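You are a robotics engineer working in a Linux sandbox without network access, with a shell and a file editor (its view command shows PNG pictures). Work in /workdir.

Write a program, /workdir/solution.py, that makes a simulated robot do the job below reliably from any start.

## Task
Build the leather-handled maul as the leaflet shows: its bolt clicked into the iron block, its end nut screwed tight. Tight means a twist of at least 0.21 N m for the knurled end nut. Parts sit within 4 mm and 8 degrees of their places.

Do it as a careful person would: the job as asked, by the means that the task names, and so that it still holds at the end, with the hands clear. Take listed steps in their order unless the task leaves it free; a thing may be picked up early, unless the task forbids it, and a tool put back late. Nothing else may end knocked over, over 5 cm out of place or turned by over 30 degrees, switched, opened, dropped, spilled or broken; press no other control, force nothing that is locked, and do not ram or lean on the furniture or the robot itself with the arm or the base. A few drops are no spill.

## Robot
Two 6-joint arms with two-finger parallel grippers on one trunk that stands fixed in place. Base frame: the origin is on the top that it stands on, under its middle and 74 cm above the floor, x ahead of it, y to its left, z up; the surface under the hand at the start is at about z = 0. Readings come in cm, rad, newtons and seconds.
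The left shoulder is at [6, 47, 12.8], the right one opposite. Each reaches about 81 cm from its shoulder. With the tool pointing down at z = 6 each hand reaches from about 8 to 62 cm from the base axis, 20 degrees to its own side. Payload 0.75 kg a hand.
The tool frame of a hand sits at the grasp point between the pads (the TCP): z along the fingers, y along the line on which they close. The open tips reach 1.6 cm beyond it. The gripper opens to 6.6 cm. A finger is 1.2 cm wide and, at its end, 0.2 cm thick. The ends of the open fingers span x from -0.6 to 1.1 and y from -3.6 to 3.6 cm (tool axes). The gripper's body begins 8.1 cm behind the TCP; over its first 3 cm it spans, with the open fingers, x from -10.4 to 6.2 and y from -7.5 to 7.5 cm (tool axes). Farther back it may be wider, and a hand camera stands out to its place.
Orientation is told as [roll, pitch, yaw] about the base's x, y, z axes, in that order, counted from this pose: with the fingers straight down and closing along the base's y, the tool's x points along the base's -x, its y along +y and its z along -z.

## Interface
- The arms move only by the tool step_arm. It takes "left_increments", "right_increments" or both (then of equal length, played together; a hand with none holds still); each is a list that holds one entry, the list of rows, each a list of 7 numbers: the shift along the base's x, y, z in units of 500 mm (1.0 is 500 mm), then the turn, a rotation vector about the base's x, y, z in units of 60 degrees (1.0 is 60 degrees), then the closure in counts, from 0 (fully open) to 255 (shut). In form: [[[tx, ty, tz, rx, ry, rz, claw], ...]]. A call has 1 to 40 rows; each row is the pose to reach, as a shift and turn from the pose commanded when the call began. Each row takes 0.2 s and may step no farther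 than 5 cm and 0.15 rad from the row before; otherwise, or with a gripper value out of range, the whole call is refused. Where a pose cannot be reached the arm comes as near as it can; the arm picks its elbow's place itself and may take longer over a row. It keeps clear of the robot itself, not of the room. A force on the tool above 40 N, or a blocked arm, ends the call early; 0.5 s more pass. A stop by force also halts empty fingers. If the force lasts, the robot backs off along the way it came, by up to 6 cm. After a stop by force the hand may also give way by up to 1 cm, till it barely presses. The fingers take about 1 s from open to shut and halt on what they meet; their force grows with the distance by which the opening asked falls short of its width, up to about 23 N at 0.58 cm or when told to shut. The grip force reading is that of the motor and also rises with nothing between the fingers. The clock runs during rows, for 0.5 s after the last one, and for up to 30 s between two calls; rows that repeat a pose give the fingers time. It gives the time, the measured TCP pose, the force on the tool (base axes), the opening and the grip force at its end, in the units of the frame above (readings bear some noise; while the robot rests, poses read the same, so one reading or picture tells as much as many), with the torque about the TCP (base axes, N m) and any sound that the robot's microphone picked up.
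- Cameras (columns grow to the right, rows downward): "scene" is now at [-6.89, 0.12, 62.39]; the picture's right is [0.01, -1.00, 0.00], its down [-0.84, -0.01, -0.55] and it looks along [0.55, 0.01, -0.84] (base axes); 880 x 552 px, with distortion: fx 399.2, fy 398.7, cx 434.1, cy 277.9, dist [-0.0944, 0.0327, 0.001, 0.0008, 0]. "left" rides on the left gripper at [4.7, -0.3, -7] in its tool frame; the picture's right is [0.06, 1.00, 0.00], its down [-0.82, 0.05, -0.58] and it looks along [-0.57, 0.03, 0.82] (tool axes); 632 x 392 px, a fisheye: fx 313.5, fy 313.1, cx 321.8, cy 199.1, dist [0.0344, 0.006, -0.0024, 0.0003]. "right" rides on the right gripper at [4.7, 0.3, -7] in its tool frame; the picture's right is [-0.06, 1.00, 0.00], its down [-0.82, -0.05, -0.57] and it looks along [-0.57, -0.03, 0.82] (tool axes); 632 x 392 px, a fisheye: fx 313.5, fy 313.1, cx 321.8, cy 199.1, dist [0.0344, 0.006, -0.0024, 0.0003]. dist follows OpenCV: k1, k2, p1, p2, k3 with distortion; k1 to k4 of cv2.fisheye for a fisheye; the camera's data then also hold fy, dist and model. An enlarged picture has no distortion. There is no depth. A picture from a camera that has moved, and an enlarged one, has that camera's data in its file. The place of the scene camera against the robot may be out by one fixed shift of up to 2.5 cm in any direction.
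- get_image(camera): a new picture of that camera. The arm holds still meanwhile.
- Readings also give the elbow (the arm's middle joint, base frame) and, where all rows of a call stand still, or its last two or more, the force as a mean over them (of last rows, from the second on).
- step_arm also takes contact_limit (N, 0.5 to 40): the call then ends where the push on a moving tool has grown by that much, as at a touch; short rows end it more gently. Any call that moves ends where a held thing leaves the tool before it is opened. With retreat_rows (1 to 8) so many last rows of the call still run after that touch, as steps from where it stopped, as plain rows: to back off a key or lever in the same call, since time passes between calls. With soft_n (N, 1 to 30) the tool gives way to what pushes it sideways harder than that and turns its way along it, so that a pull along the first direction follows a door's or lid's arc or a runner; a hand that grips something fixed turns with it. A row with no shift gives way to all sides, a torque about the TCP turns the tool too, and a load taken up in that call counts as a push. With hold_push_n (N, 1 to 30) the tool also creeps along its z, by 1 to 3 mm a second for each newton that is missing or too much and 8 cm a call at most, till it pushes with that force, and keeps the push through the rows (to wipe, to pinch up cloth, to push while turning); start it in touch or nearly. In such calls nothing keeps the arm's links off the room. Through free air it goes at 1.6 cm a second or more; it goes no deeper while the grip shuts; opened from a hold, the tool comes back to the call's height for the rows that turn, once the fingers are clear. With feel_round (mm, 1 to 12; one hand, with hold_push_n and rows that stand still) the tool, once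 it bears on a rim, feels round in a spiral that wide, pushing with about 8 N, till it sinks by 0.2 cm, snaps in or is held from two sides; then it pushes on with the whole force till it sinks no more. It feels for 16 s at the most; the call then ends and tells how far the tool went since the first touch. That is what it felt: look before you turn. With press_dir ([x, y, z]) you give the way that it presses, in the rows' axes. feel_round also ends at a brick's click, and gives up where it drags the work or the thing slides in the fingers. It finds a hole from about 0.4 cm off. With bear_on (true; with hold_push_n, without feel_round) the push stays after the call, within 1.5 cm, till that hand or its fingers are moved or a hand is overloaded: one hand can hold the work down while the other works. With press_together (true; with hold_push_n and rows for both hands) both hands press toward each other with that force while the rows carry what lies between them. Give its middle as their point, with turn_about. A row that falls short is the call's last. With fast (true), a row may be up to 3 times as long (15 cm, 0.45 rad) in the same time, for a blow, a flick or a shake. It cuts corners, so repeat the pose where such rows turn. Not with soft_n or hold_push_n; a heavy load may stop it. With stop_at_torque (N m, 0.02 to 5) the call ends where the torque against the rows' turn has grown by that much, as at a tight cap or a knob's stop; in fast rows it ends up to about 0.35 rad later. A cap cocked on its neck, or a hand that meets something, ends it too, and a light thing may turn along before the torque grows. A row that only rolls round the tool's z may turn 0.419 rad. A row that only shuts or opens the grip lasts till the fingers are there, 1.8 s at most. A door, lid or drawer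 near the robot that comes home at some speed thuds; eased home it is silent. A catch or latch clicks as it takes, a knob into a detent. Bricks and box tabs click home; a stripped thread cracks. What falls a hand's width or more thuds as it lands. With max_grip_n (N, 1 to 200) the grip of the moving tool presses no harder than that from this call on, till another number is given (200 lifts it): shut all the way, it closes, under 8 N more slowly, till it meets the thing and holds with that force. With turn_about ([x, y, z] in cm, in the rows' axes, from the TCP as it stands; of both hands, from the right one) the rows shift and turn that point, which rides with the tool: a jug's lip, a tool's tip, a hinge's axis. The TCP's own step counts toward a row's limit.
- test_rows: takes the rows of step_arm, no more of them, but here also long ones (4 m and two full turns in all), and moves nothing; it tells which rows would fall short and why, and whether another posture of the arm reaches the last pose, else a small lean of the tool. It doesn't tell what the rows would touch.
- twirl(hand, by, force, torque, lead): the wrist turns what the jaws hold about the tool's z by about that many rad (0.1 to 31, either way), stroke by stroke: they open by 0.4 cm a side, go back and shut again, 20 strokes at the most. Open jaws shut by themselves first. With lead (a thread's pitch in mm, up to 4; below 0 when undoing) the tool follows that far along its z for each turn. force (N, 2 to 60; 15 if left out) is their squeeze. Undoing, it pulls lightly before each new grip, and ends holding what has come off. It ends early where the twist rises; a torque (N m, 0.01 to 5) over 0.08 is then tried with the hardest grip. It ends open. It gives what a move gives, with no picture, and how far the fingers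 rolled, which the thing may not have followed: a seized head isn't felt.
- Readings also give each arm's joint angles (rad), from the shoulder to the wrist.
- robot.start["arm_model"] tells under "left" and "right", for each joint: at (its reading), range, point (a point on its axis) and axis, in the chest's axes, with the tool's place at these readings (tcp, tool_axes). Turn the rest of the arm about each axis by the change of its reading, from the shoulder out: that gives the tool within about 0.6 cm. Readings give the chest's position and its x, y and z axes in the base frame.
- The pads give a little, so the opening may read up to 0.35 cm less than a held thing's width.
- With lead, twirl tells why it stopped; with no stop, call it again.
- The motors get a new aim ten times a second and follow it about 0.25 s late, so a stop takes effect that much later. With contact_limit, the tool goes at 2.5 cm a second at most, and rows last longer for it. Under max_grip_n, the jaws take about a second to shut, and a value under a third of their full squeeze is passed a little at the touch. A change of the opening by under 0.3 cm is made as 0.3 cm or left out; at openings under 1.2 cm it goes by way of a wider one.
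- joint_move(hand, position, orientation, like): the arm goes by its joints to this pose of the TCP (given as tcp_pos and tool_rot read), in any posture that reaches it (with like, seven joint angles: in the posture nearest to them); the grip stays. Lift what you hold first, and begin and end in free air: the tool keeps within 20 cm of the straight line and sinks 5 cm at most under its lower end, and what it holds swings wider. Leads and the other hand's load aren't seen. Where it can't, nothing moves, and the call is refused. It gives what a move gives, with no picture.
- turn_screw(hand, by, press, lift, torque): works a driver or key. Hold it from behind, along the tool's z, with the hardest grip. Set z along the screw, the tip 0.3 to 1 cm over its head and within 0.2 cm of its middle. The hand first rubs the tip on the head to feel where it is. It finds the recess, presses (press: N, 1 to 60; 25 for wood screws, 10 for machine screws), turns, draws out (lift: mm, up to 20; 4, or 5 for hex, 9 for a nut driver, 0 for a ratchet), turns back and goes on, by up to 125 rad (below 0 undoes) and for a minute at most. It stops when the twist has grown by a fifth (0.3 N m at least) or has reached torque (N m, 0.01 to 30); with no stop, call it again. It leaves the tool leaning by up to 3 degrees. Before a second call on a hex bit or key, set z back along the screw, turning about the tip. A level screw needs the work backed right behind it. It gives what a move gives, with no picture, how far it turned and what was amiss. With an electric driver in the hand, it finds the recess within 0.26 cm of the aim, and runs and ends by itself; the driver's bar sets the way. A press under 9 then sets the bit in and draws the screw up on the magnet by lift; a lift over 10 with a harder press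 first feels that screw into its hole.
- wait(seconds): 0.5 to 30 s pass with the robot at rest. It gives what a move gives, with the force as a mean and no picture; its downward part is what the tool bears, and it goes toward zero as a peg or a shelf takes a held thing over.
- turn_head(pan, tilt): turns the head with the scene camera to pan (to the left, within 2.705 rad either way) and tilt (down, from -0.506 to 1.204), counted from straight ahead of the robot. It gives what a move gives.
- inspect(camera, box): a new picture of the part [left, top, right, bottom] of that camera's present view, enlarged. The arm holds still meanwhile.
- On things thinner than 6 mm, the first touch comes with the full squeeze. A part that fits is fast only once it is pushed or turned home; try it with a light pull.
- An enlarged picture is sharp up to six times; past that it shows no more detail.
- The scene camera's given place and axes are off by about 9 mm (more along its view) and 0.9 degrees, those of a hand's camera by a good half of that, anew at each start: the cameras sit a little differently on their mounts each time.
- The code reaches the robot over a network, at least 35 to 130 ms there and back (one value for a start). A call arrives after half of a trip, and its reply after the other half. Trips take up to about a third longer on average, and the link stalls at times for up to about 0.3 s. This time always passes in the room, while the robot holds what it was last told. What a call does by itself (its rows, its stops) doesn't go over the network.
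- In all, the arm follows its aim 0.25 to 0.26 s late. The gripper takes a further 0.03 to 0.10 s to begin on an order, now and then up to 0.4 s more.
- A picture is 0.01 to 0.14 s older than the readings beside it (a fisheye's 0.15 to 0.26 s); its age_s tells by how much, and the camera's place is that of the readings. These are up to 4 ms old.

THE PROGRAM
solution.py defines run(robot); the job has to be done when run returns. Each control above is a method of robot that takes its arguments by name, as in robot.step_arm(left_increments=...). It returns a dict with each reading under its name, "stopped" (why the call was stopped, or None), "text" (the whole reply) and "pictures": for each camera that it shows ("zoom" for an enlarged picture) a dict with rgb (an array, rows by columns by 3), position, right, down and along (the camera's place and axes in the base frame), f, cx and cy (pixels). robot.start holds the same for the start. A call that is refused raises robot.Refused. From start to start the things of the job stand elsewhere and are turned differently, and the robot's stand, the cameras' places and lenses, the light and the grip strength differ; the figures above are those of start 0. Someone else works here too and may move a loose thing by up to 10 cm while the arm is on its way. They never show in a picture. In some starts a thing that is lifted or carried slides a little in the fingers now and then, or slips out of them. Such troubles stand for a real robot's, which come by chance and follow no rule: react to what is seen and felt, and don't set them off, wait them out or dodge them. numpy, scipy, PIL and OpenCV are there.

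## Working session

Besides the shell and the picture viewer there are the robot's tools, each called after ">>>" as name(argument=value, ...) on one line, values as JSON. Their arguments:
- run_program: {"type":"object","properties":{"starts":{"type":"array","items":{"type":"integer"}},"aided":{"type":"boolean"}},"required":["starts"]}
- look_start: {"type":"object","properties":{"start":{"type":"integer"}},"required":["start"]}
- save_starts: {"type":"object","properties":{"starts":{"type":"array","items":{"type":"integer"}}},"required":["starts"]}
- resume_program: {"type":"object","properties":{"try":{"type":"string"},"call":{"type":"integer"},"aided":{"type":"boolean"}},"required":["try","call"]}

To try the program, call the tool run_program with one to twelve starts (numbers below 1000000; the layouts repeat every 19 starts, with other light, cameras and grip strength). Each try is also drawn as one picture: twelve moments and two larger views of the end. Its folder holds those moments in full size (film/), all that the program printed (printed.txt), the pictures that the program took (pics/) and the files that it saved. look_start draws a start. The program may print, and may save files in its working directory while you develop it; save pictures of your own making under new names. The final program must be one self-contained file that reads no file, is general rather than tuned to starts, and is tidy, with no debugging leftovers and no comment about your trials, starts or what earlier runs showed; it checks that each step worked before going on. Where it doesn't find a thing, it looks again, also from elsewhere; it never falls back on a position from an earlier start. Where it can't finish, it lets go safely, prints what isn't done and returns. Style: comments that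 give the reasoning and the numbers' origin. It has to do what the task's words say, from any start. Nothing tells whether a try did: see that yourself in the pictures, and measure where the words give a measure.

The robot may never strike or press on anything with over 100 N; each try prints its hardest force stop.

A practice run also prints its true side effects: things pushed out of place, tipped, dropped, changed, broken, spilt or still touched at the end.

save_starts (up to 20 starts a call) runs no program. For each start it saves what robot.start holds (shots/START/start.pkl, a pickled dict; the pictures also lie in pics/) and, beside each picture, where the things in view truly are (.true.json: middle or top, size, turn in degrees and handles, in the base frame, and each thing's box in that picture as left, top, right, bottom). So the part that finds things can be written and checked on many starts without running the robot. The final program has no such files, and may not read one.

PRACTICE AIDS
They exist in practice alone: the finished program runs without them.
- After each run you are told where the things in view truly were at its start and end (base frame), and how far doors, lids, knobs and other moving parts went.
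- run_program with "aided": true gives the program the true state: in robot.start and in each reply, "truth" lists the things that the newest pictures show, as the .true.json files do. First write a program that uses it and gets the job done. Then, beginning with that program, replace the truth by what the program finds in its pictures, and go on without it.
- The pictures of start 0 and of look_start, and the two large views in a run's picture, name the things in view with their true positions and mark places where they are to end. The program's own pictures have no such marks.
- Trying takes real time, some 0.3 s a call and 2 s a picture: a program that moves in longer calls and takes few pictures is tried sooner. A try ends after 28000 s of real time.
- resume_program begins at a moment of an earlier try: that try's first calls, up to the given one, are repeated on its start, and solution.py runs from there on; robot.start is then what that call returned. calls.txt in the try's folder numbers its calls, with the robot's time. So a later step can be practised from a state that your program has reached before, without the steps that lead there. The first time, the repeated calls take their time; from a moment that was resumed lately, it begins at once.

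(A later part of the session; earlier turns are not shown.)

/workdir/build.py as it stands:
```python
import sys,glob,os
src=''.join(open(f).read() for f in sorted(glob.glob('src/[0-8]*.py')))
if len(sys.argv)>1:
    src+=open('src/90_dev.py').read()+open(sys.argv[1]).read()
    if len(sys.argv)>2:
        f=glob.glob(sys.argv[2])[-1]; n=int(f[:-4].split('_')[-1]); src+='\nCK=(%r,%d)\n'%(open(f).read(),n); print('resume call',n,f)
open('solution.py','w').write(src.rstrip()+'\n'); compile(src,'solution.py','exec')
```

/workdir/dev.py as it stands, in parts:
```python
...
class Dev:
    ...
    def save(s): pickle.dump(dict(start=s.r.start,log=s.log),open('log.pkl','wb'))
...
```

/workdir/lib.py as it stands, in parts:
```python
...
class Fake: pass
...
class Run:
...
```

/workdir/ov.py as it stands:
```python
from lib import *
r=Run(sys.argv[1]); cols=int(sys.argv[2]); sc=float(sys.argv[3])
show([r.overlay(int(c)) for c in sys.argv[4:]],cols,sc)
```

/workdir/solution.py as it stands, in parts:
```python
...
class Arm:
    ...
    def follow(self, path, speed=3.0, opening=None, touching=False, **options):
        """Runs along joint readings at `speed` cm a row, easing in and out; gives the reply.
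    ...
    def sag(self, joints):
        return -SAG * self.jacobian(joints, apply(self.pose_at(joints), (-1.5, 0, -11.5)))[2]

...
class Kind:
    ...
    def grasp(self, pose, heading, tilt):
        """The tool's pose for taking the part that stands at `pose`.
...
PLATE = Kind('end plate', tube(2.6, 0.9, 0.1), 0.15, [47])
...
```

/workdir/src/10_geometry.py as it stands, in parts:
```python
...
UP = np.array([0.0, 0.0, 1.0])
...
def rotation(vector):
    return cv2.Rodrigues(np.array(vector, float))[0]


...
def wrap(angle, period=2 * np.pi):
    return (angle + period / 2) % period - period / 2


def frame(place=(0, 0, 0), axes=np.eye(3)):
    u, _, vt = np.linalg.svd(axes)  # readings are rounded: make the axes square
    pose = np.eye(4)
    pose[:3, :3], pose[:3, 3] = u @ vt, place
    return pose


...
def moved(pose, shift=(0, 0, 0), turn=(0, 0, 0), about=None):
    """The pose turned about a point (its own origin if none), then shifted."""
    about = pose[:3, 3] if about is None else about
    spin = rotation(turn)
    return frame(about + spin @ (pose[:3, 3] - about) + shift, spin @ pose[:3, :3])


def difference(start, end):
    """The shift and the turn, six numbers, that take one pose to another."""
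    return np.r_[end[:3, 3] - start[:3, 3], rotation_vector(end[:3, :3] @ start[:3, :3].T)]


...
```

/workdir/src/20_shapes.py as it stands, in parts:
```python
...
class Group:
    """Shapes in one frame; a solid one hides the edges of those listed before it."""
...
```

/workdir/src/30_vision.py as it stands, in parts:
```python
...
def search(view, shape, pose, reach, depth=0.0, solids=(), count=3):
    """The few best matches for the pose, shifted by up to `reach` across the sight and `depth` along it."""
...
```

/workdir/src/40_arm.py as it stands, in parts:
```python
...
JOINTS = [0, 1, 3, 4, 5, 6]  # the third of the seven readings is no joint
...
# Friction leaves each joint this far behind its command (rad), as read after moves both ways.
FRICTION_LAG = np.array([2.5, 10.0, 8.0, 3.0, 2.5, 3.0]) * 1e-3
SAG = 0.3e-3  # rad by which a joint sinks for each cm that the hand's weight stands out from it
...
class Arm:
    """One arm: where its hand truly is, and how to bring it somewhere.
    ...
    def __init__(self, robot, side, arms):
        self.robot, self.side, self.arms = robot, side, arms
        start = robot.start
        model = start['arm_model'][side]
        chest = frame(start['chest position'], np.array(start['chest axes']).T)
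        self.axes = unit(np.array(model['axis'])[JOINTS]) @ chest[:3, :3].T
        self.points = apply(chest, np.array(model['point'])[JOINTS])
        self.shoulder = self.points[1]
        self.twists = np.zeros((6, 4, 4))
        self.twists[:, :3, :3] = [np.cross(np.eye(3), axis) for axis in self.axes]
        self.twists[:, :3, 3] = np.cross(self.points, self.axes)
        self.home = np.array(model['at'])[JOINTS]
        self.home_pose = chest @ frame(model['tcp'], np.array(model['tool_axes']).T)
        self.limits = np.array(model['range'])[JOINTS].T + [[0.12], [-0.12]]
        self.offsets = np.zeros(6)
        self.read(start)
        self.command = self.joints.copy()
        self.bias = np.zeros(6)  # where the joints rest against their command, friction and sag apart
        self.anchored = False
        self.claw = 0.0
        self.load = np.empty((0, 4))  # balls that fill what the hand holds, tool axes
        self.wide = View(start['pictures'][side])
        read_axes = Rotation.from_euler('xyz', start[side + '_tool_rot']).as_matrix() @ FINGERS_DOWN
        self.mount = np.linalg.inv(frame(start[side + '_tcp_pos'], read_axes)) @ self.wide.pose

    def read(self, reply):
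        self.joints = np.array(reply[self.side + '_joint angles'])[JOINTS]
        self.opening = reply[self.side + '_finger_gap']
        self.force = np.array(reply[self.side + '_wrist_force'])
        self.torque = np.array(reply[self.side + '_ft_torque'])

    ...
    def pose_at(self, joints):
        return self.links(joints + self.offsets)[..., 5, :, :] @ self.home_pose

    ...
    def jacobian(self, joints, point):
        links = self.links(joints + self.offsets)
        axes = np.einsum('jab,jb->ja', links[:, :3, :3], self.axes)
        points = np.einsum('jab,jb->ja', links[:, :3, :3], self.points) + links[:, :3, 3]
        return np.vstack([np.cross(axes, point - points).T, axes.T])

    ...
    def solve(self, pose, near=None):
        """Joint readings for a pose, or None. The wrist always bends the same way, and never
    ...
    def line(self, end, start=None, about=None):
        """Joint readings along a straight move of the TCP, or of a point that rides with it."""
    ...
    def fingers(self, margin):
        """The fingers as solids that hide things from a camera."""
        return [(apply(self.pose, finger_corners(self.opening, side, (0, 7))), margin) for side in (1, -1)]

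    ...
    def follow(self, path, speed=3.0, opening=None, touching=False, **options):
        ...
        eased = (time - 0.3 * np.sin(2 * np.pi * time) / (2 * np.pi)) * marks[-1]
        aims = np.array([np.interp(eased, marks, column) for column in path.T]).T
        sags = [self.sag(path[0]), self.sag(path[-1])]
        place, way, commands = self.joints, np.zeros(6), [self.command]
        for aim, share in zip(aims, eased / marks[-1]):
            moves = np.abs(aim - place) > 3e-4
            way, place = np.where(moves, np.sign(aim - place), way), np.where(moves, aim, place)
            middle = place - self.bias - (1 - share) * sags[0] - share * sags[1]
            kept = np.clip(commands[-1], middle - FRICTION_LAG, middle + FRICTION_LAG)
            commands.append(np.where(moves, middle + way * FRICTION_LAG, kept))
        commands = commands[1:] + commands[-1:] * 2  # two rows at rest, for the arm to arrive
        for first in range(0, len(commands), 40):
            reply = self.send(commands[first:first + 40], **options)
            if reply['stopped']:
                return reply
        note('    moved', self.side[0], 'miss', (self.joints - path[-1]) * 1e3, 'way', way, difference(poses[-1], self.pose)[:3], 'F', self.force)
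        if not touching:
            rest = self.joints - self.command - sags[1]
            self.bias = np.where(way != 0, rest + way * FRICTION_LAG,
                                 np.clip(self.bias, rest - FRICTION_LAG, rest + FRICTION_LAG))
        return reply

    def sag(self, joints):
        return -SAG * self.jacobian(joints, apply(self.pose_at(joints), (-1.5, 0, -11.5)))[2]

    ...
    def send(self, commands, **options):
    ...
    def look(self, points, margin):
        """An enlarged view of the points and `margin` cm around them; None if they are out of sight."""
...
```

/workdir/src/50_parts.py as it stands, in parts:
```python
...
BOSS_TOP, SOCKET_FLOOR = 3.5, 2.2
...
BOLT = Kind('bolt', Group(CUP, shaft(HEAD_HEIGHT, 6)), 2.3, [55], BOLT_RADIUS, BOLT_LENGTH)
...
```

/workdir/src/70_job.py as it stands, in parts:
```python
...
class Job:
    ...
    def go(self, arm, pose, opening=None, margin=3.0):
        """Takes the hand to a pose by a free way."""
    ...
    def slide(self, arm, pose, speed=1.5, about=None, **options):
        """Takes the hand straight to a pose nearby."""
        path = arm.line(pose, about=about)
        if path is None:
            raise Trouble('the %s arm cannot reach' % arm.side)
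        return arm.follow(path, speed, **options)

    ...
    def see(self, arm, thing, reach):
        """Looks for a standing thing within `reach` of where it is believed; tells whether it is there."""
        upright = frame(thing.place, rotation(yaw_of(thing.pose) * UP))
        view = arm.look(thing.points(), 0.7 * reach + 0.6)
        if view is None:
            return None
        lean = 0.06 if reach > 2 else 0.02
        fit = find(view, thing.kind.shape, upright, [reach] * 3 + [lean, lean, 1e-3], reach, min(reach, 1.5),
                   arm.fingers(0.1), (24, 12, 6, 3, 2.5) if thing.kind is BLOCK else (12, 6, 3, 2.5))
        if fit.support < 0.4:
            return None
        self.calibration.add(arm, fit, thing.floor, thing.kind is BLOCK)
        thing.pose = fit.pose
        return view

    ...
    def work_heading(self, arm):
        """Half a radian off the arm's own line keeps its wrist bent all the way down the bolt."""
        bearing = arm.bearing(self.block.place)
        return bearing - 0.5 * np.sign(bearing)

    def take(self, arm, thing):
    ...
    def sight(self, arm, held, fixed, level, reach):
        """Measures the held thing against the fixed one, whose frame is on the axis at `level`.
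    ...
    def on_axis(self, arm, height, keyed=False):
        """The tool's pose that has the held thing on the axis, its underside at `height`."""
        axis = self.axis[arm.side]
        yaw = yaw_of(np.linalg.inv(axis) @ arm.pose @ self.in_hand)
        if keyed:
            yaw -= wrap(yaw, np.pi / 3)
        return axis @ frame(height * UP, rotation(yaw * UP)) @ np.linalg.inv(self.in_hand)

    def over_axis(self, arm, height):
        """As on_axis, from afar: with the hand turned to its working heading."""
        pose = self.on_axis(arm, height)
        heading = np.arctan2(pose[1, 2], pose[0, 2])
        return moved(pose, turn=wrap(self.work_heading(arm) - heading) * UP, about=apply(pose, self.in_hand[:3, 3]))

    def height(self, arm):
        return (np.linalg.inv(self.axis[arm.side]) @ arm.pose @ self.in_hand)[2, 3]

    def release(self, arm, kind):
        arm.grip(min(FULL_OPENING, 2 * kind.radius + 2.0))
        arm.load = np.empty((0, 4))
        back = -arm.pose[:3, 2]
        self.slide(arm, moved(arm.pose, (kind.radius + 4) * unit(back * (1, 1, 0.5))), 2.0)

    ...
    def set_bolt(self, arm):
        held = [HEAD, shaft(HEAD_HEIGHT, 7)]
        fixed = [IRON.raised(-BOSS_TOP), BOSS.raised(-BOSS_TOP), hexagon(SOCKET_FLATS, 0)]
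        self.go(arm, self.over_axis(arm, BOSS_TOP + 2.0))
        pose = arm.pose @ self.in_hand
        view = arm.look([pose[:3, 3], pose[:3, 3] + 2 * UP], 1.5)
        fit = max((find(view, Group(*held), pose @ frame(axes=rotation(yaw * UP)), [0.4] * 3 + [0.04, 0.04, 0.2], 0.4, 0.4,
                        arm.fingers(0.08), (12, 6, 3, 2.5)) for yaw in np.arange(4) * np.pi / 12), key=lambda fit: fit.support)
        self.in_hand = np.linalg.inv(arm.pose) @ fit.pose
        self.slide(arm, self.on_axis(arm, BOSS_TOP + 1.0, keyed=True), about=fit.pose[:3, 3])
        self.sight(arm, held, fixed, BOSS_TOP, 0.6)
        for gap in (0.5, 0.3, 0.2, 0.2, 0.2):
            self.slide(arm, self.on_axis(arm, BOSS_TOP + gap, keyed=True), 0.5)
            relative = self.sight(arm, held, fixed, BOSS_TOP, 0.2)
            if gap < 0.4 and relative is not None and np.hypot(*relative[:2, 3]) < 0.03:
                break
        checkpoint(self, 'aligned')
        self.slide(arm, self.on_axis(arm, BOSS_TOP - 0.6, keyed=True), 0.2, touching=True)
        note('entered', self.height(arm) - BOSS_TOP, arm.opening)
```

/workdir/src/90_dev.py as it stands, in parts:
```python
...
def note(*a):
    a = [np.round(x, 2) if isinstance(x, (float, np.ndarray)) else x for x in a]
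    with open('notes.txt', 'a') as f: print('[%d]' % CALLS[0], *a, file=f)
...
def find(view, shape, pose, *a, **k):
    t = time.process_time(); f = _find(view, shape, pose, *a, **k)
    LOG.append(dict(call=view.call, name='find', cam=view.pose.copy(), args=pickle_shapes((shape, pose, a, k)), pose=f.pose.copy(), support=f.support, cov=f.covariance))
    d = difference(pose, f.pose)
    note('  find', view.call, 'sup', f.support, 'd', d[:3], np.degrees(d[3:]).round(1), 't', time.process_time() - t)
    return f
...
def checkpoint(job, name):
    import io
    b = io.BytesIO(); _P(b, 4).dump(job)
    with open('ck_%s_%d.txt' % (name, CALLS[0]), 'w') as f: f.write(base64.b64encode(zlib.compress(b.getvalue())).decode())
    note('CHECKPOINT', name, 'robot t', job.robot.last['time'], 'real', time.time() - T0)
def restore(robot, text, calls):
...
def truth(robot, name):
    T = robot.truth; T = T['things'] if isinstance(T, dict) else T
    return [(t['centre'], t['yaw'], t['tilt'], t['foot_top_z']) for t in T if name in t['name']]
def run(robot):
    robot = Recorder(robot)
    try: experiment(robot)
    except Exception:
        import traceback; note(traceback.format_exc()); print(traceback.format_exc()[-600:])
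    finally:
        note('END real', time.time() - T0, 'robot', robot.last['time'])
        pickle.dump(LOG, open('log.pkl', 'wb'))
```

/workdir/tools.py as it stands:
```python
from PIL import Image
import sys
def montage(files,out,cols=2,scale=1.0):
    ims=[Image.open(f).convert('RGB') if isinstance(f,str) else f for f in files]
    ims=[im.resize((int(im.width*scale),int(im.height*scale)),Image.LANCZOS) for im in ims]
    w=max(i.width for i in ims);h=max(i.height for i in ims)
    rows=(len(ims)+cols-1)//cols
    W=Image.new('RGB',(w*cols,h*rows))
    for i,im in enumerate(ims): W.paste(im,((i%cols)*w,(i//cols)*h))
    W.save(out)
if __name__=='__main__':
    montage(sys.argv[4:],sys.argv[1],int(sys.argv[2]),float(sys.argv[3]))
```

```bash
cd /workdir; grep -v '  find' runs/009_start0/notes.txt | cut -c1-210; grep -E 'sight|enter|socket|END|offs|\(\[' runs/009_start7/notes.txt | cut -c1-200
```

```text
[0] mount True
[0] mount True
[1]     moved l miss [ -0.    -3.67 -20.52   0.     5.19  -0.01] way [ 0.  1. -1.  0.  1.  0.] [ 0.04 -0.06  0.75] F [-5.9  6.6 -5.2]
[2]     moved r miss [  0.    -5.62 -18.75  -1.15   3.38  -0.67] way [ 0.  1. -1.  0.  1.  1.] [0.04 0.01 0.78] F [-6.  -7.  -5.7]
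[4]     moved l miss [ -0.53   3.6  -10.69  -4.44   5.71   3.4 ] way [-1. -1.  1. -1. -1. -1.] [0.12 0.01 0.23] F [ 1.9 -3.5  3.4]
[6]     moved r miss [-3.21 -6.12  0.88  0.51  0.12  1.46] way [-1. -1.  1. -1. -1. -1.] [-0.03 -0.14  0.12] F [2.8 3.1 3.3]
[7]     moved r miss [ 6.46  9.69 -3.37 -0.47 -0.53  3.72] way [ 1.  1. -1.  1. -1. -1.] [-0.17  0.27 -0.33] F [-2.5 -3.2  0.2]
[8] socket 0.12 29.79
[9]     moved r miss [-3.17 -6.62  6.92  1.42 -5.03 -8.07] way [ 1.  1. -1. -1.  1.  1.] [ 0.06 -0.15  0.1 ] F [-1.7 -6.1 -0.1]
[10] socket 0.17 2.26
[11]     moved r miss [-2.33  2.01  0.03  0.72  3.66  4.51] way [-1. -1. -1.  1.  1. -1.] [ 0.06 -0.1  -0.11] F [ 1.1  0.9 -3.5]
[12] socket 0.95 3.24
[13]     moved r miss [-0.58  3.52 -0.45 -0.86  0.3  -2.59] way [-1. -1.  1.  1. -1. -1.] [ 0.04 -0.02 -0.15] F [4.5 3.8 0.1]
[14] socket 0.97 3.17
[15]     moved r miss [ 1.99 -0.66 -3.31 -1.13  4.76 -2.88] way [ 0.  1.  1.  1. -1. -1.] [-0.09  0.1   0.13] F [0.8 0.7 3.1]
[16] socket 0.96 2.31
[16] offsets [-0.    0.32 -0.45  1.06 -1.31 -2.07] [38.05 -0.99 -0.01] bias [-0.84  1.81  0.7   0.18  3.27 -3.84]
[17]     moved r miss [-1.22 -7.49 -4.9   0.04 -4.68 -1.69] way [ 1. -1. -1. -1.  1.  1.] [ 0.03 -0.01  0.34] F [ 1.6  1.  -1.6]
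[18]     moved l miss [-0.56 -6.63 13.28  7.43 -8.13 -2.94] way [ 1.  1. -1.  1. -1. -1.] [-0.2   0.12 -0.1 ] F [-2.2  3.5 -1. ]
[19] socket 0.26 20.32
[20]     moved l miss [ 1.11 -0.31 -0.15  0.85 -3.02 -2.63] way [ 1.  1. -1. -1. -1.  1.] [-0.07 -0.09  0.02] F [-1.8  5.4 -0.2]
[21] socket 0.79 -0.42
[22]     moved l miss [ 0.61  9.65 -3.75  0.2   1.06  1.74] way [-1. -1. -1.  1.  1. -1.] [ 0.02 -0.12 -0.33] F [ 0.1 -1.  -3. ]
[23] socket 0.93 3.86
[24]     moved l miss [-1.56 -0.6  -2.83 -6.47  6.68  2.22] way [-1. -1.  1.  1. -1. -1.] [0.04 0.15 0.05] F [ 6.  -4.5  0.5]
[25] socket 0.96 3.96
[25] offsets [ 0.28  0.13  0.15 -2.92  1.87  0.04] [37.55 -0.59  0.02] bias [-0.93  5.7  -4.14 -2.43  2.3   1.79]
[26]     moved r miss [ 3.64  2.22  6.91 -5.72  2.48 11.75] way [-1.  1.  1.  1. -1. -1.] [-0.22 -0.08 -0.4 ] F [0.3 0.4 2.4]
[26] CHECKPOINT cal robot t 54.1 real 73.75
[27]     moved l miss [-2.55  1.45  2.11  6.89 -3.08 -1.8 ] way [-1.  1.  1. -1. -1.  1.] [-0.06  0.16 -0.19] F [-0.4 -1.6  2.4]
[29]     moved l miss [ 3.87 -2.04  2.43 -3.28  2.62  1.94] way [-1.  1.  1. -1. -1.  1.] [-0.07 -0.04  0.06] F [-1.3 -0.5  2. ]
[31]     moved l miss [ -8.53  -5.15  -0.44  -8.99 -11.45  -1.64] way [-1.  1. -1. -1. -1.  1.] [ 0.11 -0.03  0.07] F [-2.7  1.6  2.1]
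[31] at grasp [ 0.11 -0.03  0.07 -0.    0.   -0.01]
[32] gap 0.9 F [-2.6  2.9  0.5]
[33]     moved l miss [ 7.07  7.57 -1.42  6.88 11.5   9.77] way [ 0. -1. -1.  1.  1. -1.] [-0.08  0.01 -0.17] F [ 1.4  0.7 -5.1]
[33] lifted 0.9 F [ 1.4  0.7 -5.1]
[34]     moved l miss [ 2.6  -8.6   6.59  0.96 -3.1  -8.03] way [ 1.  1.  1. -1. -1.  1.] [-0.22  0.02  0.21] F [ 0.4 -1.  -0.1]
[35] Traceback (most recent call last):
  File "solution.py", line 1196, in run
    try: experiment(robot)
         ~~~~~~~~~~^^^^^^^
  File "solution.py", line 1215, in experiment
    job.set_bolt(L)
    ~~~~~~~~~~~~^^^
  File "solution.py", line 1110, in set_bolt
    self.slide(arm, self.on_axis(arm, BOSS_TOP + 1.0, keyed=True), about=fit.pose[:3, 3])
    ~~~~~~~~~~^^^^^^^^^^^^^^^^^^^^^^^^^^^^^^^^^^^^^^^^^^^^^^^^^^^^^^^^^^^^^^^^^^^^^^^^^^^
  File "solution.py", line 882, in slide
    raise Trouble('the %s arm cannot reach' % arm.side)
<run_path>.Trouble: the left arm cannot reach

[35] END real 111.75 robot 77.6
[8] socket 0.12 14.86
[10] socket 0.26 6.83
[12] socket 0.92 7.23
[14] socket 0.93 5.23
[14] offsets [ 0.   -0.41  0.09  4.5   0.56  2.25] [27.4  -5.62  0.03] bias [-1.62 -0.7  -3.16 -0.33  2.12 -2.55]
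[17] socket 0.24 -4.08
[19] socket 0.9 5.7
[21] socket 0.88 6.01
[23] socket 0.4 6.79
[23] offsets [-0.73 -0.01  0.05  1.47 -1.1   1.28] [29.05 -6.6  -0.02] bias [-0.58  5.07  2.97 -1.87 -1.39 -0.21]
[33] END real 102.93 robot 71.0
```

```bash
cd /workdir && python3 - <<'E'
s=open('src/70_job.py').read()
s=s.replace("        thing.pose = fit.pose\n        return view","        thing.pose, view.pose = fit.pose, arm.pose @ arm.mount\n        return view")
a=s.index("        self.go(arm, self.over_axis(arm, BOSS_TOP + 2.0))"); b=s.index("        self.sight(arm, held, fixed, BOSS_TOP, 0.6)")
s=s[:a]+'''        pose = arm.pose @ self.in_hand
        view = arm.look([pose[:3, 3], pose[:3, 3] + 2 * UP], 1.5)
        fit = max((find(view, Group(*held), pose @ frame(axes=rotation(yaw * UP)), [0.4] * 3 + [0.04, 0.04, 0.2], 0.4, 0.4,
                        arm.fingers(0.08), (12, 6, 3, 2.5)) for yaw in np.arange(4) * np.pi / 12), key=lambda fit: fit.support)
        self.in_hand = np.linalg.inv(arm.pose) @ fit.pose
        # Of the six ways in which the head fits, the one that suits the arm.
        over = self.on_axis(arm, BOSS_TOP + 1.5, keyed=True)
        options = []
        for sixth in range(6):
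            pose = moved(over, turn=sixth * np.pi / 3 * UP, about=self.axis[arm.side][:3, 3])
            joints = arm.solve(pose)
            if joints is not None and joints[4] > 0.35:
                heading = np.arctan2(pose[1, 2], pose[0, 2])
                options.append((abs(wrap(heading - self.work_heading(arm))), sixth, pose))
        self.go(arm, min(options)[2])
'''+s[b:]
open('src/70_job.py','w').write(s)
s=open('src/90_dev.py').read()
s=s.replace("print(traceback.format_exc()[-600:])","print(traceback.format_exc()[-80:])")
open('src/90_dev.py','w').write(s)
E
cat > x2.py <<'E'
def experiment(robot):
    job = restore(robot, *CK); L, R = job.arms['left'], job.arms['right']
    job.take(L, next(t for t in job.room.things if t.kind is BOLT))
    job.set_bolt(L)
    checkpoint(job, 'entered')
    for a in (L, R): a.look(job.block.place + np.array([[0, 0, 2], [0, 0, 6]]), 1.5)
    note(truth(robot, 'bolt'), truth(robot, 'iron'), (L.pose @ job.in_hand)[:3, 3])
E
python3 build.py x2.py 'runs/009_start0/ck_cal*'; sed -n '24,27p' runs/009_start0/calls.txt
```

```text
resume call 26 runs/009_start0/ck_cal_26.txt
24 49.9 s step_arm
25 50.0 s inspect
26 54.1 s step_arm
27 63.2 s step_arm
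```

>>> resume_program(try="009_start0", call=26, aided=true)

```text
start 0: the program ran to its end; ended at 86 s after 23 calls; force stops 0; side effects: maul bolt is still touched; picture: runs/010_start0/film.png
truly, at the start (base frame, cm): iron block middle [37.7, -1.3, 1.8], turned 153.0 degrees; nylon maul head middle [35.6, 14.7, 3.2], turned -91.0 degrees; brass end plate middle [26.5, 29.3, 0.9], turned -91.0 degrees; brass end plate middle [26.4, 21.3, 0.9], turned -91.0 degrees; silver ferrule middle [26.3, 13.8, 1.2], turned -91.0 degrees; steel core weight middle [35.9, 21.7, 3.1], turned -91.0 degrees; tan leather grip ring middle [34.8, -16.5, 1.2], turned -90.0 degrees; black leather grip ring middle [26.3, -16.5, 1.2], turned -90.0 degrees; black leather grip ring middle [34.8, -30.5, 1.2], turned -90.0 degrees; red leather grip ring middle [34.8, -23.5, 1.2], turned -90.0 degrees; tan leather grip ring middle [26.3, -23.5, 1.2], turned -90.0 degrees; brass pommel middle [26.3, -31.0, 1.1], turned -90.0 degrees; long hex bolt middle [36.0, 29.2, 10.6], turned -91.0 degrees; knurled end nut middle [30.8, -37.0, 1.4], turned -90.0 degrees; head parts tray middle [30.9, 21.8, 0.9], turned -91.0 degrees; grip parts tray middle [30.3, -26.5, 0.7], turned -90.0 degrees
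truly, at the end (base frame, cm): iron block middle [37.7, -1.3, 1.8], turned 153.0 degrees; nylon maul head middle [35.6, 14.7, 3.2], turned -91.0 degrees; brass end plate middle [26.5, 29.3, 0.9], turned -91.0 degrees; brass end plate middle [26.4, 21.3, 0.9], turned -91.0 degrees; silver ferrule middle [26.3, 13.8, 1.2], turned -91.0 degrees; steel core weight middle [35.9, 21.7, 3.1], turned -91.0 degrees; tan leather grip ring middle [34.8, -16.5, 1.2], turned -90.0 degrees; black leather grip ring middle [26.3, -16.5, 1.2], turned -90.0 degrees; black leather grip ring middle [34.8, -30.5, 1.2], turned -90.0 degrees; red leather grip ring middle [34.8, -23.5, 1.2], turned -90.0 degrees; tan leather grip ring middle [26.3, -23.5, 1.2], turned -90.0 degrees; brass pommel middle [26.3, -31.0, 1.1], turned -90.0 degrees; long hex bolt middle [37.6, -1.3, 13.1], turned -87.0 degrees; knurled end nut middle [30.8, -37.0, 1.4], turned -90.0 degrees; leaflet middle [57.8, -4.4, 13.3], turned -90.0 degrees; grip parts tray middle [30.3, -26.5, 0.7], turned -90.0 degrees
```

```bash
cd /workdir; ls runs | tail -1; grep -v '  find' runs/010*/notes.txt | cut -c1-210
```

```text
010_start0
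[27]     moved l miss [-2.55 -0.55  2.11  2.89 -5.08  2.2 ] way [-1.  1.  1. -1. -1.  1.] [-0.04  0.08 -0.12] F [-0.3 -0.4  2.2]
[29]     moved l miss [-1.   -2.46  2.41  0.87 -2.8  -4.31] way [-1.  1.  1. -1. -1.  1.] [-0.05  0.06 -0.03] F [ 0.  -0.9  2.4]
[31]     moved l miss [-1.71  1.37 -1.86 -2.27  0.79 -2.74] way [-1.  1. -1. -1. -1.  1.] [ 0.08 -0.02  0.03] F [-3.5  2.5  2.3]
[31] at grasp [ 0.08 -0.02  0.03  0.   -0.   -0.  ]
[32] gap 0.9 F [-3.7  2.8  2.2]
[33]     moved l miss [ 6.07 -0.21  1.26  5.57  7.43  6.87] way [ 0. -1. -1.  1.  1. -1.] [-0.12  0.02 -0.03] F [ 0.4 -1.8 -4.9]
[33] lifted 0.9 F [ 0.4 -1.8 -4.9]
[35]     moved l miss [  1.77   7.61 -10.42  -0.05   1.17  -7.31] way [ 1.  1. -1.  1.  1. -1.] [-0.02 -0.24 -0.09] F [-2.   6.4 -1. ]
[37] sight [np.True_, np.True_, np.True_, np.True_] rel [0.05 0.13 1.52] lean [ 0.02 -0.03] yaw -0.2 hand [2.82 0.03 2.82] post [37.6  -0.68  3.38] [-0.01 -0.1 ]
[38]     moved l miss [-4.58 -8.65 11.14  1.07 -8.51 -0.92] way [-1.  1.  1. -1. -1.  1.] [0.13 0.2  0.08] F [ 0.6 -0.6  0.5]
[40] sight [np.True_, np.True_, np.True_, np.True_] rel [-0.09 -0.2   0.46] lean [-0.26  0.06] yaw -0.18 hand [2.82 0.03 2.81] post [37.64 -0.69  3.5 ] [-0.04  0.02]
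[41]     moved l miss [-0.04 -1.01  4.91 -3.7  -1.3   7.6 ] way [ 1.  1. -1. -1.  1.  1.] [ 0.    0.07 -0.05] F [-1.8  7.4 -0.2]
[43] sight [np.True_, np.True_, np.True_, np.True_] rel [-0.06 -0.03  0.37] lean [ 0.15 -0.28] yaw 0.12 hand [2.82 0.03 2.82] post [37.6  -0.66  3.37] [ 0.   -0.06]
[44]     moved l miss [ 1.36  1.02 -6.26  2.29  4.81 -0.07] way [ 1.  1. -1.  1.  0. -1.] [-0.04 -0.08  0.12] F [-1.5  5.2 -0.7]
[46] sight [np.True_, np.True_, np.True_, np.True_] rel [-0.01  0.01  0.27] lean [-0.06 -0.14] yaw 0.31 hand [2.82 0.03 2.82] post [37.56 -0.75  3.43] [-0.04 -0.03]
[46] CHECKPOINT aligned robot t 83.2 real 124.37
[47]     moved l miss [ 0.79  0.04 -1.18 -1.15  6.02 -1.24] way [ 0.  1.  1. -1. -1.  1.] [-0.01  0.06  0.08] F [ 1.  -1.3  1.5]
[47] entered -0.52 0.9
[47] CHECKPOINT entered robot t 86.1 real 127.7
[49] [([37.6, -1.3, 13.1], -87.0, 0, [2.8, 23.3])] [([37.7, -1.3, 1.8], 153.0, 0, [0.0, 3.5])] [37.56 -0.67  2.91]
[49] END real 131.91 robot 86.1
```

```bash
cd /workdir
cat > x3.py <<'E'
def experiment(robot):
    job = restore(robot, *CK); L, R = job.arms['left'], job.arms['right']
    rng = np.random.default_rng(0); D = []
    base = PLATE.grasp(frame(job.block.place + 24 * UP), job.work_heading(L), 0.8)
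    job.go(L, base); q0 = L.joints.copy(); b0 = np.zeros(6)
    for i in range(44):
        size = (0.004, 0.01, 0.02, 0.008)[i % 4]
        aim = L.joints + rng.normal(0, size, 6) + 0.3 * (q0 - L.joints); before = L.joints.copy(); L.bias = b0
        L.follow(np.array([L.joints, aim]), 0.5, touching=True); first = L.joints.copy()
        if i % 2 == 0: L.note(robot.wait(seconds=1.5))
        D.append((before, aim, L.command.copy(), first, L.joints.copy(), L.sag(aim)))
    pickle.dump(D, open('D.pkl', 'wb'))
E
python3 build.py x3.py 'runs/009_start0/ck_cal*'
```

```text
resume call 26 runs/009_start0/ck_cal_26.txt
```

>>> resume_program(try="009_start0", call=26, aided=true)

```text
start 0: the program ran to its end; ended at 180 s after 67 calls; force stops 0; side effects: none; picture: runs/011_start0/film.png
truly, at the start (base frame, cm): iron block middle [37.7, -1.3, 1.8], turned 153.0 degrees; nylon maul head middle [35.6, 14.7, 3.2], turned -91.0 degrees; brass end plate middle [26.5, 29.3, 0.9], turned -91.0 degrees; brass end plate middle [26.4, 21.3, 0.9], turned -91.0 degrees; silver ferrule middle [26.3, 13.8, 1.2], turned -91.0 degrees; steel core weight middle [35.9, 21.7, 3.1], turned -91.0 degrees; tan leather grip ring middle [34.8, -16.5, 1.2], turned -90.0 degrees; black leather grip ring middle [26.3, -16.5, 1.2], turned -90.0 degrees; black leather grip ring middle [34.8, -30.5, 1.2], turned -90.0 degrees; red leather grip ring middle [34.8, -23.5, 1.2], turned -90.0 degrees; tan leather grip ring middle [26.3, -23.5, 1.2], turned -90.0 degrees; brass pommel middle [26.3, -31.0, 1.1], turned -90.0 degrees; long hex bolt middle [36.0, 29.2, 10.6], turned -91.0 degrees; knurled end nut middle [30.8, -37.0, 1.4], turned -90.0 degrees; head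 parts tray middle [30.9, 21.8, 0.9], turned -91.0 degrees; grip parts tray middle [30.3, -26.5, 0.7], turned -90.0 degrees
truly, at the end (base frame, cm): iron block middle [37.7, -1.3, 1.8], turned 153.0 degrees; nylon maul head middle [35.6, 14.7, 3.2], turned -91.0 degrees; brass end plate middle [26.5, 29.3, 0.9], turned -91.0 degrees; brass end plate middle [26.4, 21.3, 0.9], turned -91.0 degrees; silver ferrule middle [26.3, 13.8, 1.2], turned -91.0 degrees; steel core weight middle [35.9, 21.7, 3.1], turned -91.0 degrees; tan leather grip ring middle [34.8, -16.5, 1.2], turned -90.0 degrees; black leather grip ring middle [26.3, -16.5, 1.2], turned -90.0 degrees; black leather grip ring middle [34.8, -30.5, 1.2], turned -90.0 degrees; red leather grip ring middle [34.8, -23.5, 1.2], turned -90.0 degrees; tan leather grip ring middle [26.3, -23.5, 1.2], turned -90.0 degrees; brass pommel middle [26.3, -31.0, 1.1], turned -90.0 degrees; long hex bolt middle [36.0, 29.2, 10.6], turned -91.0 degrees; knurled end nut middle [30.8, -37.0, 1.4], turned -90.0 degrees; grip parts tray middle [30.3, -26.5, 0.7], turned -90.0 degrees; leaflet middle [57.8, -4.4, 13.3], turned -90.0 degrees
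```

```bash
cd /workdir && python3 - <<'E'
import pickle,glob,numpy as np
from PIL import Image,ImageDraw
D=pickle.load(open(glob.glob('runs/011*/D.pkl')[0],'rb')); B,A,C,F,W,S=[np.array(x)*1e3 for x in zip(*D)]
im=Image.new('RGB',(1200,640),'white'); d=ImageDraw.Draw(im)
for j in range(6):
    x0,y0=200+400*(j%3),160+320*(j//3); k=4 if j in(1,2) else 6; d.line([x0-190,y0,x0+190,y0],fill='grey'); d.line([x0,y0-150,x0,y0+150],fill='grey'); d.text((x0-190,y0-150),'j%d  x: cmd-before, y: cmd-after; ticks 5 mrad'%(j+1),fill='black')
    for t in range(-40,41,5): d.line([x0+t*k,y0-2,x0+t*k,y0+2],fill='grey'); d.line([x0-2,y0+t*8,x0+2,y0+t*8],fill='grey') if abs(t)<19 else 0
    for i in range(len(B)):
        x=x0+np.clip(k*(C[i,j]+S[i,j]-B[i,j]),-195,195); y=y0-8*(C[i,j]+S[i,j]-F[i,j]); y2=y0-8*(C[i,j]+S[i,j]-W[i,j]); d.ellipse([x-2,y-2,x+2,y+2],fill='blue'); d.line([x,y,x,y2],fill='red')
im.save('tmp/a.png'); print((F-A).mean(0).round(1),(F-A).std(0).round(1),(W-F)[::2].std(0).round(1))
E
```

```text
[-0.5  4.8 -2.3  2.5 -0.  -1. ] [1.8 4.7 4.5 3.3 3.6 4.8] [0.6 1.1 1.3 0.  1.  0. ]
```

View /workdir/tmp/a.png

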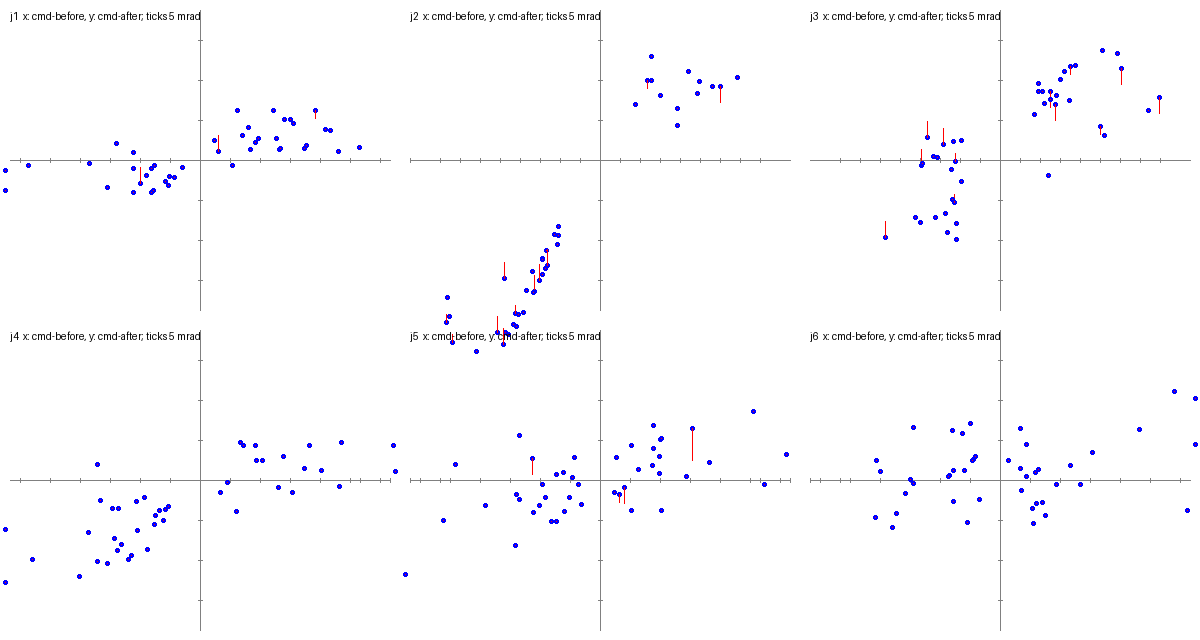

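```bash
cd /workdir && python3 - <<'E'
from lib import *
r=Run('011'); D=pickle.load(open(r.dir+'/D.pkl','rb')); f=Fake(); f.start=pickle.load(open('shots/0/start.pkl','rb')); a=Arm(f,'left',{})
E=[e for e in r.log if e['name']=='step_arm'][-44:]
T=[];X=[];err=[]
for e,(b,aim,c,q,w,s) in zip(E,D):
    J=a.jacobian(q,a.pose_at(q)[:3,3]); J[:3]/=100
    T.append(J.T@np.r_[e['r']['left_wrist_force'],e['r']['left_ft_torque']]); X.append(c-q); err.append(difference(a.pose_at(aim),a.pose_at(q)))
T,X,err=map(np.array,(T,X,err)); print(err.mean(0),err.std(0),D[0][0])
for j in range(6):
    p=np.polyfit(T[:,j],X[:,j],1); print(j+1,'kp %.1f'%(1/p[0]),np.polyfit(X[:,j],T[:,j],1),'x0 %.1f'%(p[1]*1e3),'res mrad %.1f'%(np.std(X[:,j]-np.polyval(p,T[:,j]))*1e3),'T range',T[:,j].min().round(2),T[:,j].max().round(2))
print(E[-1]['r']['text'][:420])
E
```

```text
[ 0.03 -0.09 -0.2   0.    0.   -0.  ] [0.09 0.07 0.25 0.   0.   0.  ] [ 1.14  0.3   1.25 -0.5   0.94  0.82]
1 kp -2260.0 [-13.13   0.19] x0 0.8 res mrad 2.9 T range -0.79 1.17
2 kp -132.2 [-33.68  -0.32] x0 -20.1 res mrad 10.8 T range -1.36 2.29
3 kp -273.2 [-159.08   -1.36] x0 -8.3 res mrad 4.5 T range -2.44 2.49
4 kp -66.3 [-18.77  -0.03] x0 -3.6 res mrad 4.3 T range -0.21 0.47
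5 kp -2957.5 [-20.86  -0.31] x0 -1.6 res mrad 4.1 T range -1.71 1.43
6 kp 63.8 [1.52 0.  ] x0 0.9 res mrad 4.1 T range -0.09 0.08
time: 180.4
left_tcp_pos: [36.99, -1.95, 25.05]
left_tool_rot: [-0.086, -0.787, -0.456]
left_wrist_force: [-3.6, 6.7, -1.1]
left_mean force: [-3.22, 6.76, -2.33]
left_ft_torque: [0.05, 0.06, 0.06]
left_finger_gap: 6.6
left_finger_force: 0.0
left_joint angles: [1.136, 0.333, 0.0, 1.241, -0.494, 0.923, 0.815]
left_elbow: [12.5, 33.01, 39.18]
right_tcp_pos: [34.65, -16.34, 18.51]
right_tool_rot: [0.039, -0.501, 1.309]
r
```

```bash
cd /workdir && python3 - <<'E'
s=open('src/40_arm.py').read()
a=s.index("        if not touching:\n"); b=s.index("    def sag(")
s=s[:a]+'''        if not touching:
            # A fast move ends anywhere in the friction's play, so it teaches less.
            miss = (self.joints - path[-1]) * np.abs(way) * (0.5 if speed < 2 else 0.2)
            self.bias = self.bias + miss
            self.lag = np.clip(self.lag - 0.4 * way * miss, 0.6 * FRICTION_LAG, 1.7 * FRICTION_LAG)
        return reply

'''+s[b:]
s=s.replace("middle - FRICTION_LAG, middle + FRICTION_LAG","middle - self.lag, middle + self.lag").replace("middle + way * FRICTION_LAG","middle + way * self.lag")
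s=s.replace("        self.anchored = False\n","        self.lag = FRICTION_LAG\n        self.anchored = False\n").replace("[2.5, 10.0, 8.0,","[2.5, 11.0, 8.0,")
open('src/40_arm.py','w').write(s)
E
cat > x3.py <<'E'
def experiment(robot):
    job = restore(robot, *CK); L, R = job.arms['left'], job.arms['right']
    for a in (L, R): a.lag = FRICTION_LAG
    job.slide(L, job.on_axis(L, SOCKET_FLOOR, keyed=True), 0.3, touching=True)
    top = L.pose; q = L.joints
    for i in range(1, 9):
        c = L.solve(moved(top, -0.35 * i * UP), q)
        r = L.send([c + L.command - q if i == 0 else c - L.bias - L.sag(c)] * 3)
        note(i, 'h', job.height(L), difference(top, L.pose), 'dq', (L.command + L.sag(c) - L.joints) * 1e3, 'F', r['left_mean force'], L.torque, truth(robot, 'bolt'), [l for l in r['text'].split('\n') if ':' not in l or l.split(':')[0] not in robot.start and 'mean' not in l and 'allow' not in l])
        if r['stopped']: break
    R.look(job.block.place + np.array([[0, 0, 2], [0, 0, 6]]), 1.5)
    job.slide(L, L.pose, touching=True)
    note(truth(robot, 'bolt'), truth(robot, 'iron'), job.height(L))
    job.release(L, BOLT)
    R.look(job.block.place + np.array([[0, 0, 2], [0, 0, 6]]), 1.5)
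    R.look(job.block.place + np.array([[0, 0, 19], [0, 0, 24]]), 1.5)
    note(truth(robot, 'bolt'), truth(robot, 'iron'))
    checkpoint(job, 'set')
E
python3 build.py x3.py 'runs/010_start0/ck_entered*'; head -3 runs/010_start0/calls.txt; tail -3 runs/010_start0/calls.txt
```

```text
resume call 47 runs/010_start0/ck_entered_47.txt
1 2.5 s step_arm
2 4.1 s step_arm
3 4.9 s joint_move
47 86.1 s step_arm
48 86.2 s inspect
49 86.4 s inspect
```

>>> resume_program(try="010_start0", call=47, aided=true)

```text
start 0: the program ran to its end; ended at 103 s after 15 calls; force stops 0; side effects: none; picture: runs/012_start0/film.png
truly, at the start (base frame, cm): iron block middle [37.7, -1.3, 1.8], turned 153.0 degrees; nylon maul head middle [35.6, 14.7, 3.2], turned -91.0 degrees; brass end plate middle [26.5, 29.3, 0.9], turned -91.0 degrees; brass end plate middle [26.4, 21.3, 0.9], turned -91.0 degrees; silver ferrule middle [26.3, 13.8, 1.2], turned -91.0 degrees; steel core weight middle [35.9, 21.7, 3.1], turned -91.0 degrees; tan leather grip ring middle [34.8, -16.5, 1.2], turned -90.0 degrees; black leather grip ring middle [26.3, -16.5, 1.2], turned -90.0 degrees; black leather grip ring middle [34.8, -30.5, 1.2], turned -90.0 degrees; red leather grip ring middle [34.8, -23.5, 1.2], turned -90.0 degrees; tan leather grip ring middle [26.3, -23.5, 1.2], turned -90.0 degrees; brass pommel middle [26.3, -31.0, 1.1], turned -90.0 degrees; long hex bolt middle [36.0, 29.2, 10.6], turned -91.0 degrees; knurled end nut middle [30.8, -37.0, 1.4], turned -90.0 degrees; head parts tray middle [30.9, 21.8, 0.9], turned -91.0 degrees; grip parts tray middle [30.3, -26.5, 0.7], turned -90.0 degrees
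truly, at the end (base frame, cm): iron block middle [37.7, -1.3, 1.8], turned 153.0 degrees; nylon maul head middle [35.6, 14.7, 3.2], turned -91.0 degrees; brass end plate middle [26.5, 29.3, 0.9], turned -91.0 degrees; brass end plate middle [26.4, 21.3, 0.9], turned -91.0 degrees; silver ferrule middle [26.3, 13.8, 1.2], turned -91.0 degrees; steel core weight middle [35.9, 21.7, 3.1], turned -91.0 degrees; tan leather grip ring middle [34.8, -16.5, 1.2], turned -90.0 degrees; black leather grip ring middle [26.3, -16.5, 1.2], turned -90.0 degrees; black leather grip ring middle [34.8, -30.5, 1.2], turned -90.0 degrees; red leather grip ring middle [34.8, -23.5, 1.2], turned -90.0 degrees; tan leather grip ring middle [26.3, -23.5, 1.2], turned -90.0 degrees; brass pommel middle [26.3, -31.0, 1.1], turned -90.0 degrees; long hex bolt middle [37.7, -1.3, 12.4], turned -87.0 degrees; knurled end nut middle [30.8, -37.0, 1.4], turned -90.0 degrees; grip parts tray middle [30.3, -26.5, 0.7], turned -90.0 degrees; head parts tray middle [30.9, 21.8, 0.9], turned -91.0 degrees
```

```bash
cd /workdir; grep -v '  find' runs/012*/notes.txt | cut -c1-310
```

```text
[48]     moved l miss [ 0.8  -2.52  1.62 -1.56  4.37 -4.66] way [-1.  1.  1. -1. -1.  1.] [-0.02  0.08  0.13] F [-1.1  1.6  3.3]
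[49] 1 h 2.36 [ 0.02 -0.01  0.03 -0.   -0.    0.  ] dq [ 1.57  3.03  2.82 -5.49  2.38  2.56] F [-0.06, -1.04, 2.14] [0.01 0.03 0.04] [([37.7, -1.3, 12.6], -87.0, 0, [2.3, 22.8])] []
[50] 2 h 2.36 [ 0.02 -0.01  0.03 -0.   -0.    0.  ] dq [ 1.57  9.04  4.51 -8.8  -1.14  8.19] F [-1.17, 2.95, 2.85] [0.04 0.04 0.06] [([37.7, -1.3, 12.6], -87.0, 0, [2.3, 22.8])] []
[51] 3 h 2.41 [ 0.05 -0.02  0.07 -0.   -0.    0.  ] dq [ 1.57 15.09  6.12 -9.09 -4.62 12.77] F [-2.98, 4.54, 5.39] [0.1  0.15 0.07] [([37.7, -1.3, 12.6], -87.0, 0, [2.3, 22.8])] []
[52] 4 h 2.39 [ 0.11 -0.04  0.05 -0.   -0.01 -0.  ] dq [ 1.58 19.23  7.59 -6.39 -8.04 18.31] F [-4.0, 3.84, 8.32] [0.24 0.13 0.17] [([37.7, -1.4, 12.5], -87.0, 1, [2.3, 22.8])] []
[53] 5 h 2.38 [ 0.08 -0.12  0.04 -0.   -0.01 -0.  ] dq [ -0.42  23.44   8.9   -2.69 -11.42  20.81] F [-6.97, 8.15, 12.98] [0.25 0.18 0.06] [([37.7, -1.4, 12.5], -87.0, 1, [2.3, 22.8])] []
[54] 6 h 2.39 [ 0.06 -0.16  0.04 -0.01 -0.02 -0.  ] dq [ -2.42  28.73   7.07   4.   -14.74  18.26] F [-6.62, 7.6, 14.56] [0.33 0.1  0.23] [([37.8, -1.4, 12.5], -87.0, 1, [2.3, 22.8])] []
[55] 7 h 2.27 [ 0.12 -0.17 -0.08 -0.   -0.03 -0.01] dq [ -2.42  31.09   8.1    7.69 -18.01  23.67] F [-7.24, 10.47, 16.8] [0.3  0.03 0.18] [([38.0, -1.5, 12.5], -87.0, 2, [2.3, 22.8])] []
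[56] SOUND heard snap
[56] 8 h 1.93 [ 0.32 -0.08 -0.42 -0.   -0.03 -0.  ] dq [  1.58  30.53   8.98   8.38 -18.22  20.03] F [-6.53, 9.02, 16.37] [ 0.26 -0.09  0.1 ] [([38.0, -1.4, 12.4], -87.0, 1, [2.2, 22.7])] ['heard: snap']
[58]     moved l miss [ 4.  0.  4. -8.  2.  7.] way [0. 0. 0. 0. 0. 0.] [-0.14 -0.03  0.01] F [ 0.6 -3.7  4.3]
[58] [([37.7, -1.3, 12.4], -87.0, 0, [2.2, 22.7])] [([37.7, -1.3, 1.8], 153.0, 0, [0.0, 3.5])] 1.94
[60]     moved l miss [ 0.36  8.26 -3.09  2.18  5.53 -5.71] way [ 1. -1.  1.  1.  1.  1.] [-0.02  0.08 -0.34] F [ 1.1 -8.1 -3.1]
[62] [([37.7, -1.3, 12.4], -87.0, 0, [2.2, 22.7])] [([37.7, -1.3, 1.8], 153.0, 0, [0.0, 3.5])]
[62] CHECKPOINT set robot t 102.5 real 62.14
[62] END real 62.14 robot 102.5
```

```bash
cd /workdir && python3 - <<'E'
from lib import *
import re
r=Run('012'); f=Fake(); f.start=pickle.load(open('shots/0/start.pkl','rb')); a=Arm(f,'left',{})
dq=[np.array(re.search(r'dq \[(.*?)\]',l).group(1).split(),float) for l in open(r.dir+'/notes.txt') if ' dq ' in l]
E=[e for e in r.log if 49<=e['call']<=56 and e['name']=='step_arm']
for e,d in zip(E,dq):
    q=np.array(e['r']['left_joint angles'])[JOINTS]; J=a.jacobian(q,a.pose_at(q)[:3,3]); J[:3]/=100
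    t=-J.T@np.r_[e['r']['left_mean force'],e['r']['left_ft_torque']]; print(t,d,q)
print(J)
E
python3 ov.py 012 3 .6 57 61 62
```

```text
[-0.3   1.22  0.89  0.29  0.09 -0.02] [ 1.57  3.03  2.82 -5.49  2.38  2.56] [ 1.28  0.71  1.34 -1.04  1.09  1.87]
[ 0.4   1.28 -0.    0.09 -0.72 -0.  ] [ 1.57  9.04  4.51 -8.8  -1.14  8.19] [ 1.28  0.71  1.34 -1.04  1.09  1.87]
[ 0.02  2.44  0.16  0.09 -1.11  0.04] [ 1.57 15.09  6.12 -9.09 -4.62 12.77] [ 1.28  0.71  1.34 -1.04  1.09  1.87]
[-0.58  3.94  1.03  0.42 -1.23  0.09] [ 1.58 19.23  7.59 -6.39 -8.04 18.31] [ 1.28  0.71  1.34 -1.05  1.09  1.87]
[-0.81  6.11  1.14  0.57 -2.1   0.17] [ -0.42  23.44   8.9   -2.69 -11.42  20.81] [ 1.28  0.72  1.34 -1.06  1.09  1.88]
[-0.64  6.97  1.73  0.86 -2.28  0.13] [ -2.42  28.73   7.07   4.   -14.74  18.26] [ 1.28  0.72  1.34 -1.07  1.09  1.89]
[-0.11  8.02  1.69  1.05 -2.89  0.14] [ -2.42  31.09   8.1    7.69 -18.01  23.67] [ 1.28  0.72  1.34 -1.07  1.09  1.89]
[-0.27  7.94  2.01  1.25 -2.57  0.15] [  1.58  30.53   8.98   8.38 -18.22  20.03] [ 1.28  0.73  1.34 -1.08  1.09  1.9 ]
[[-0.48 -0.02 -0.08 -0.1   0.03 -0.  ]
 [-0.31  0.07  0.25  0.05  0.19  0.  ]
 [-0.   -0.55 -0.3  -0.14  0.05 -0.  ]
 [ 0.    0.96  0.96 -0.25  0.57 -0.81]
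 [ 0.    0.29  0.29  0.84 -0.27 -0.03]
 [-1.    0.    0.    0.48  0.77  0.59]]
```

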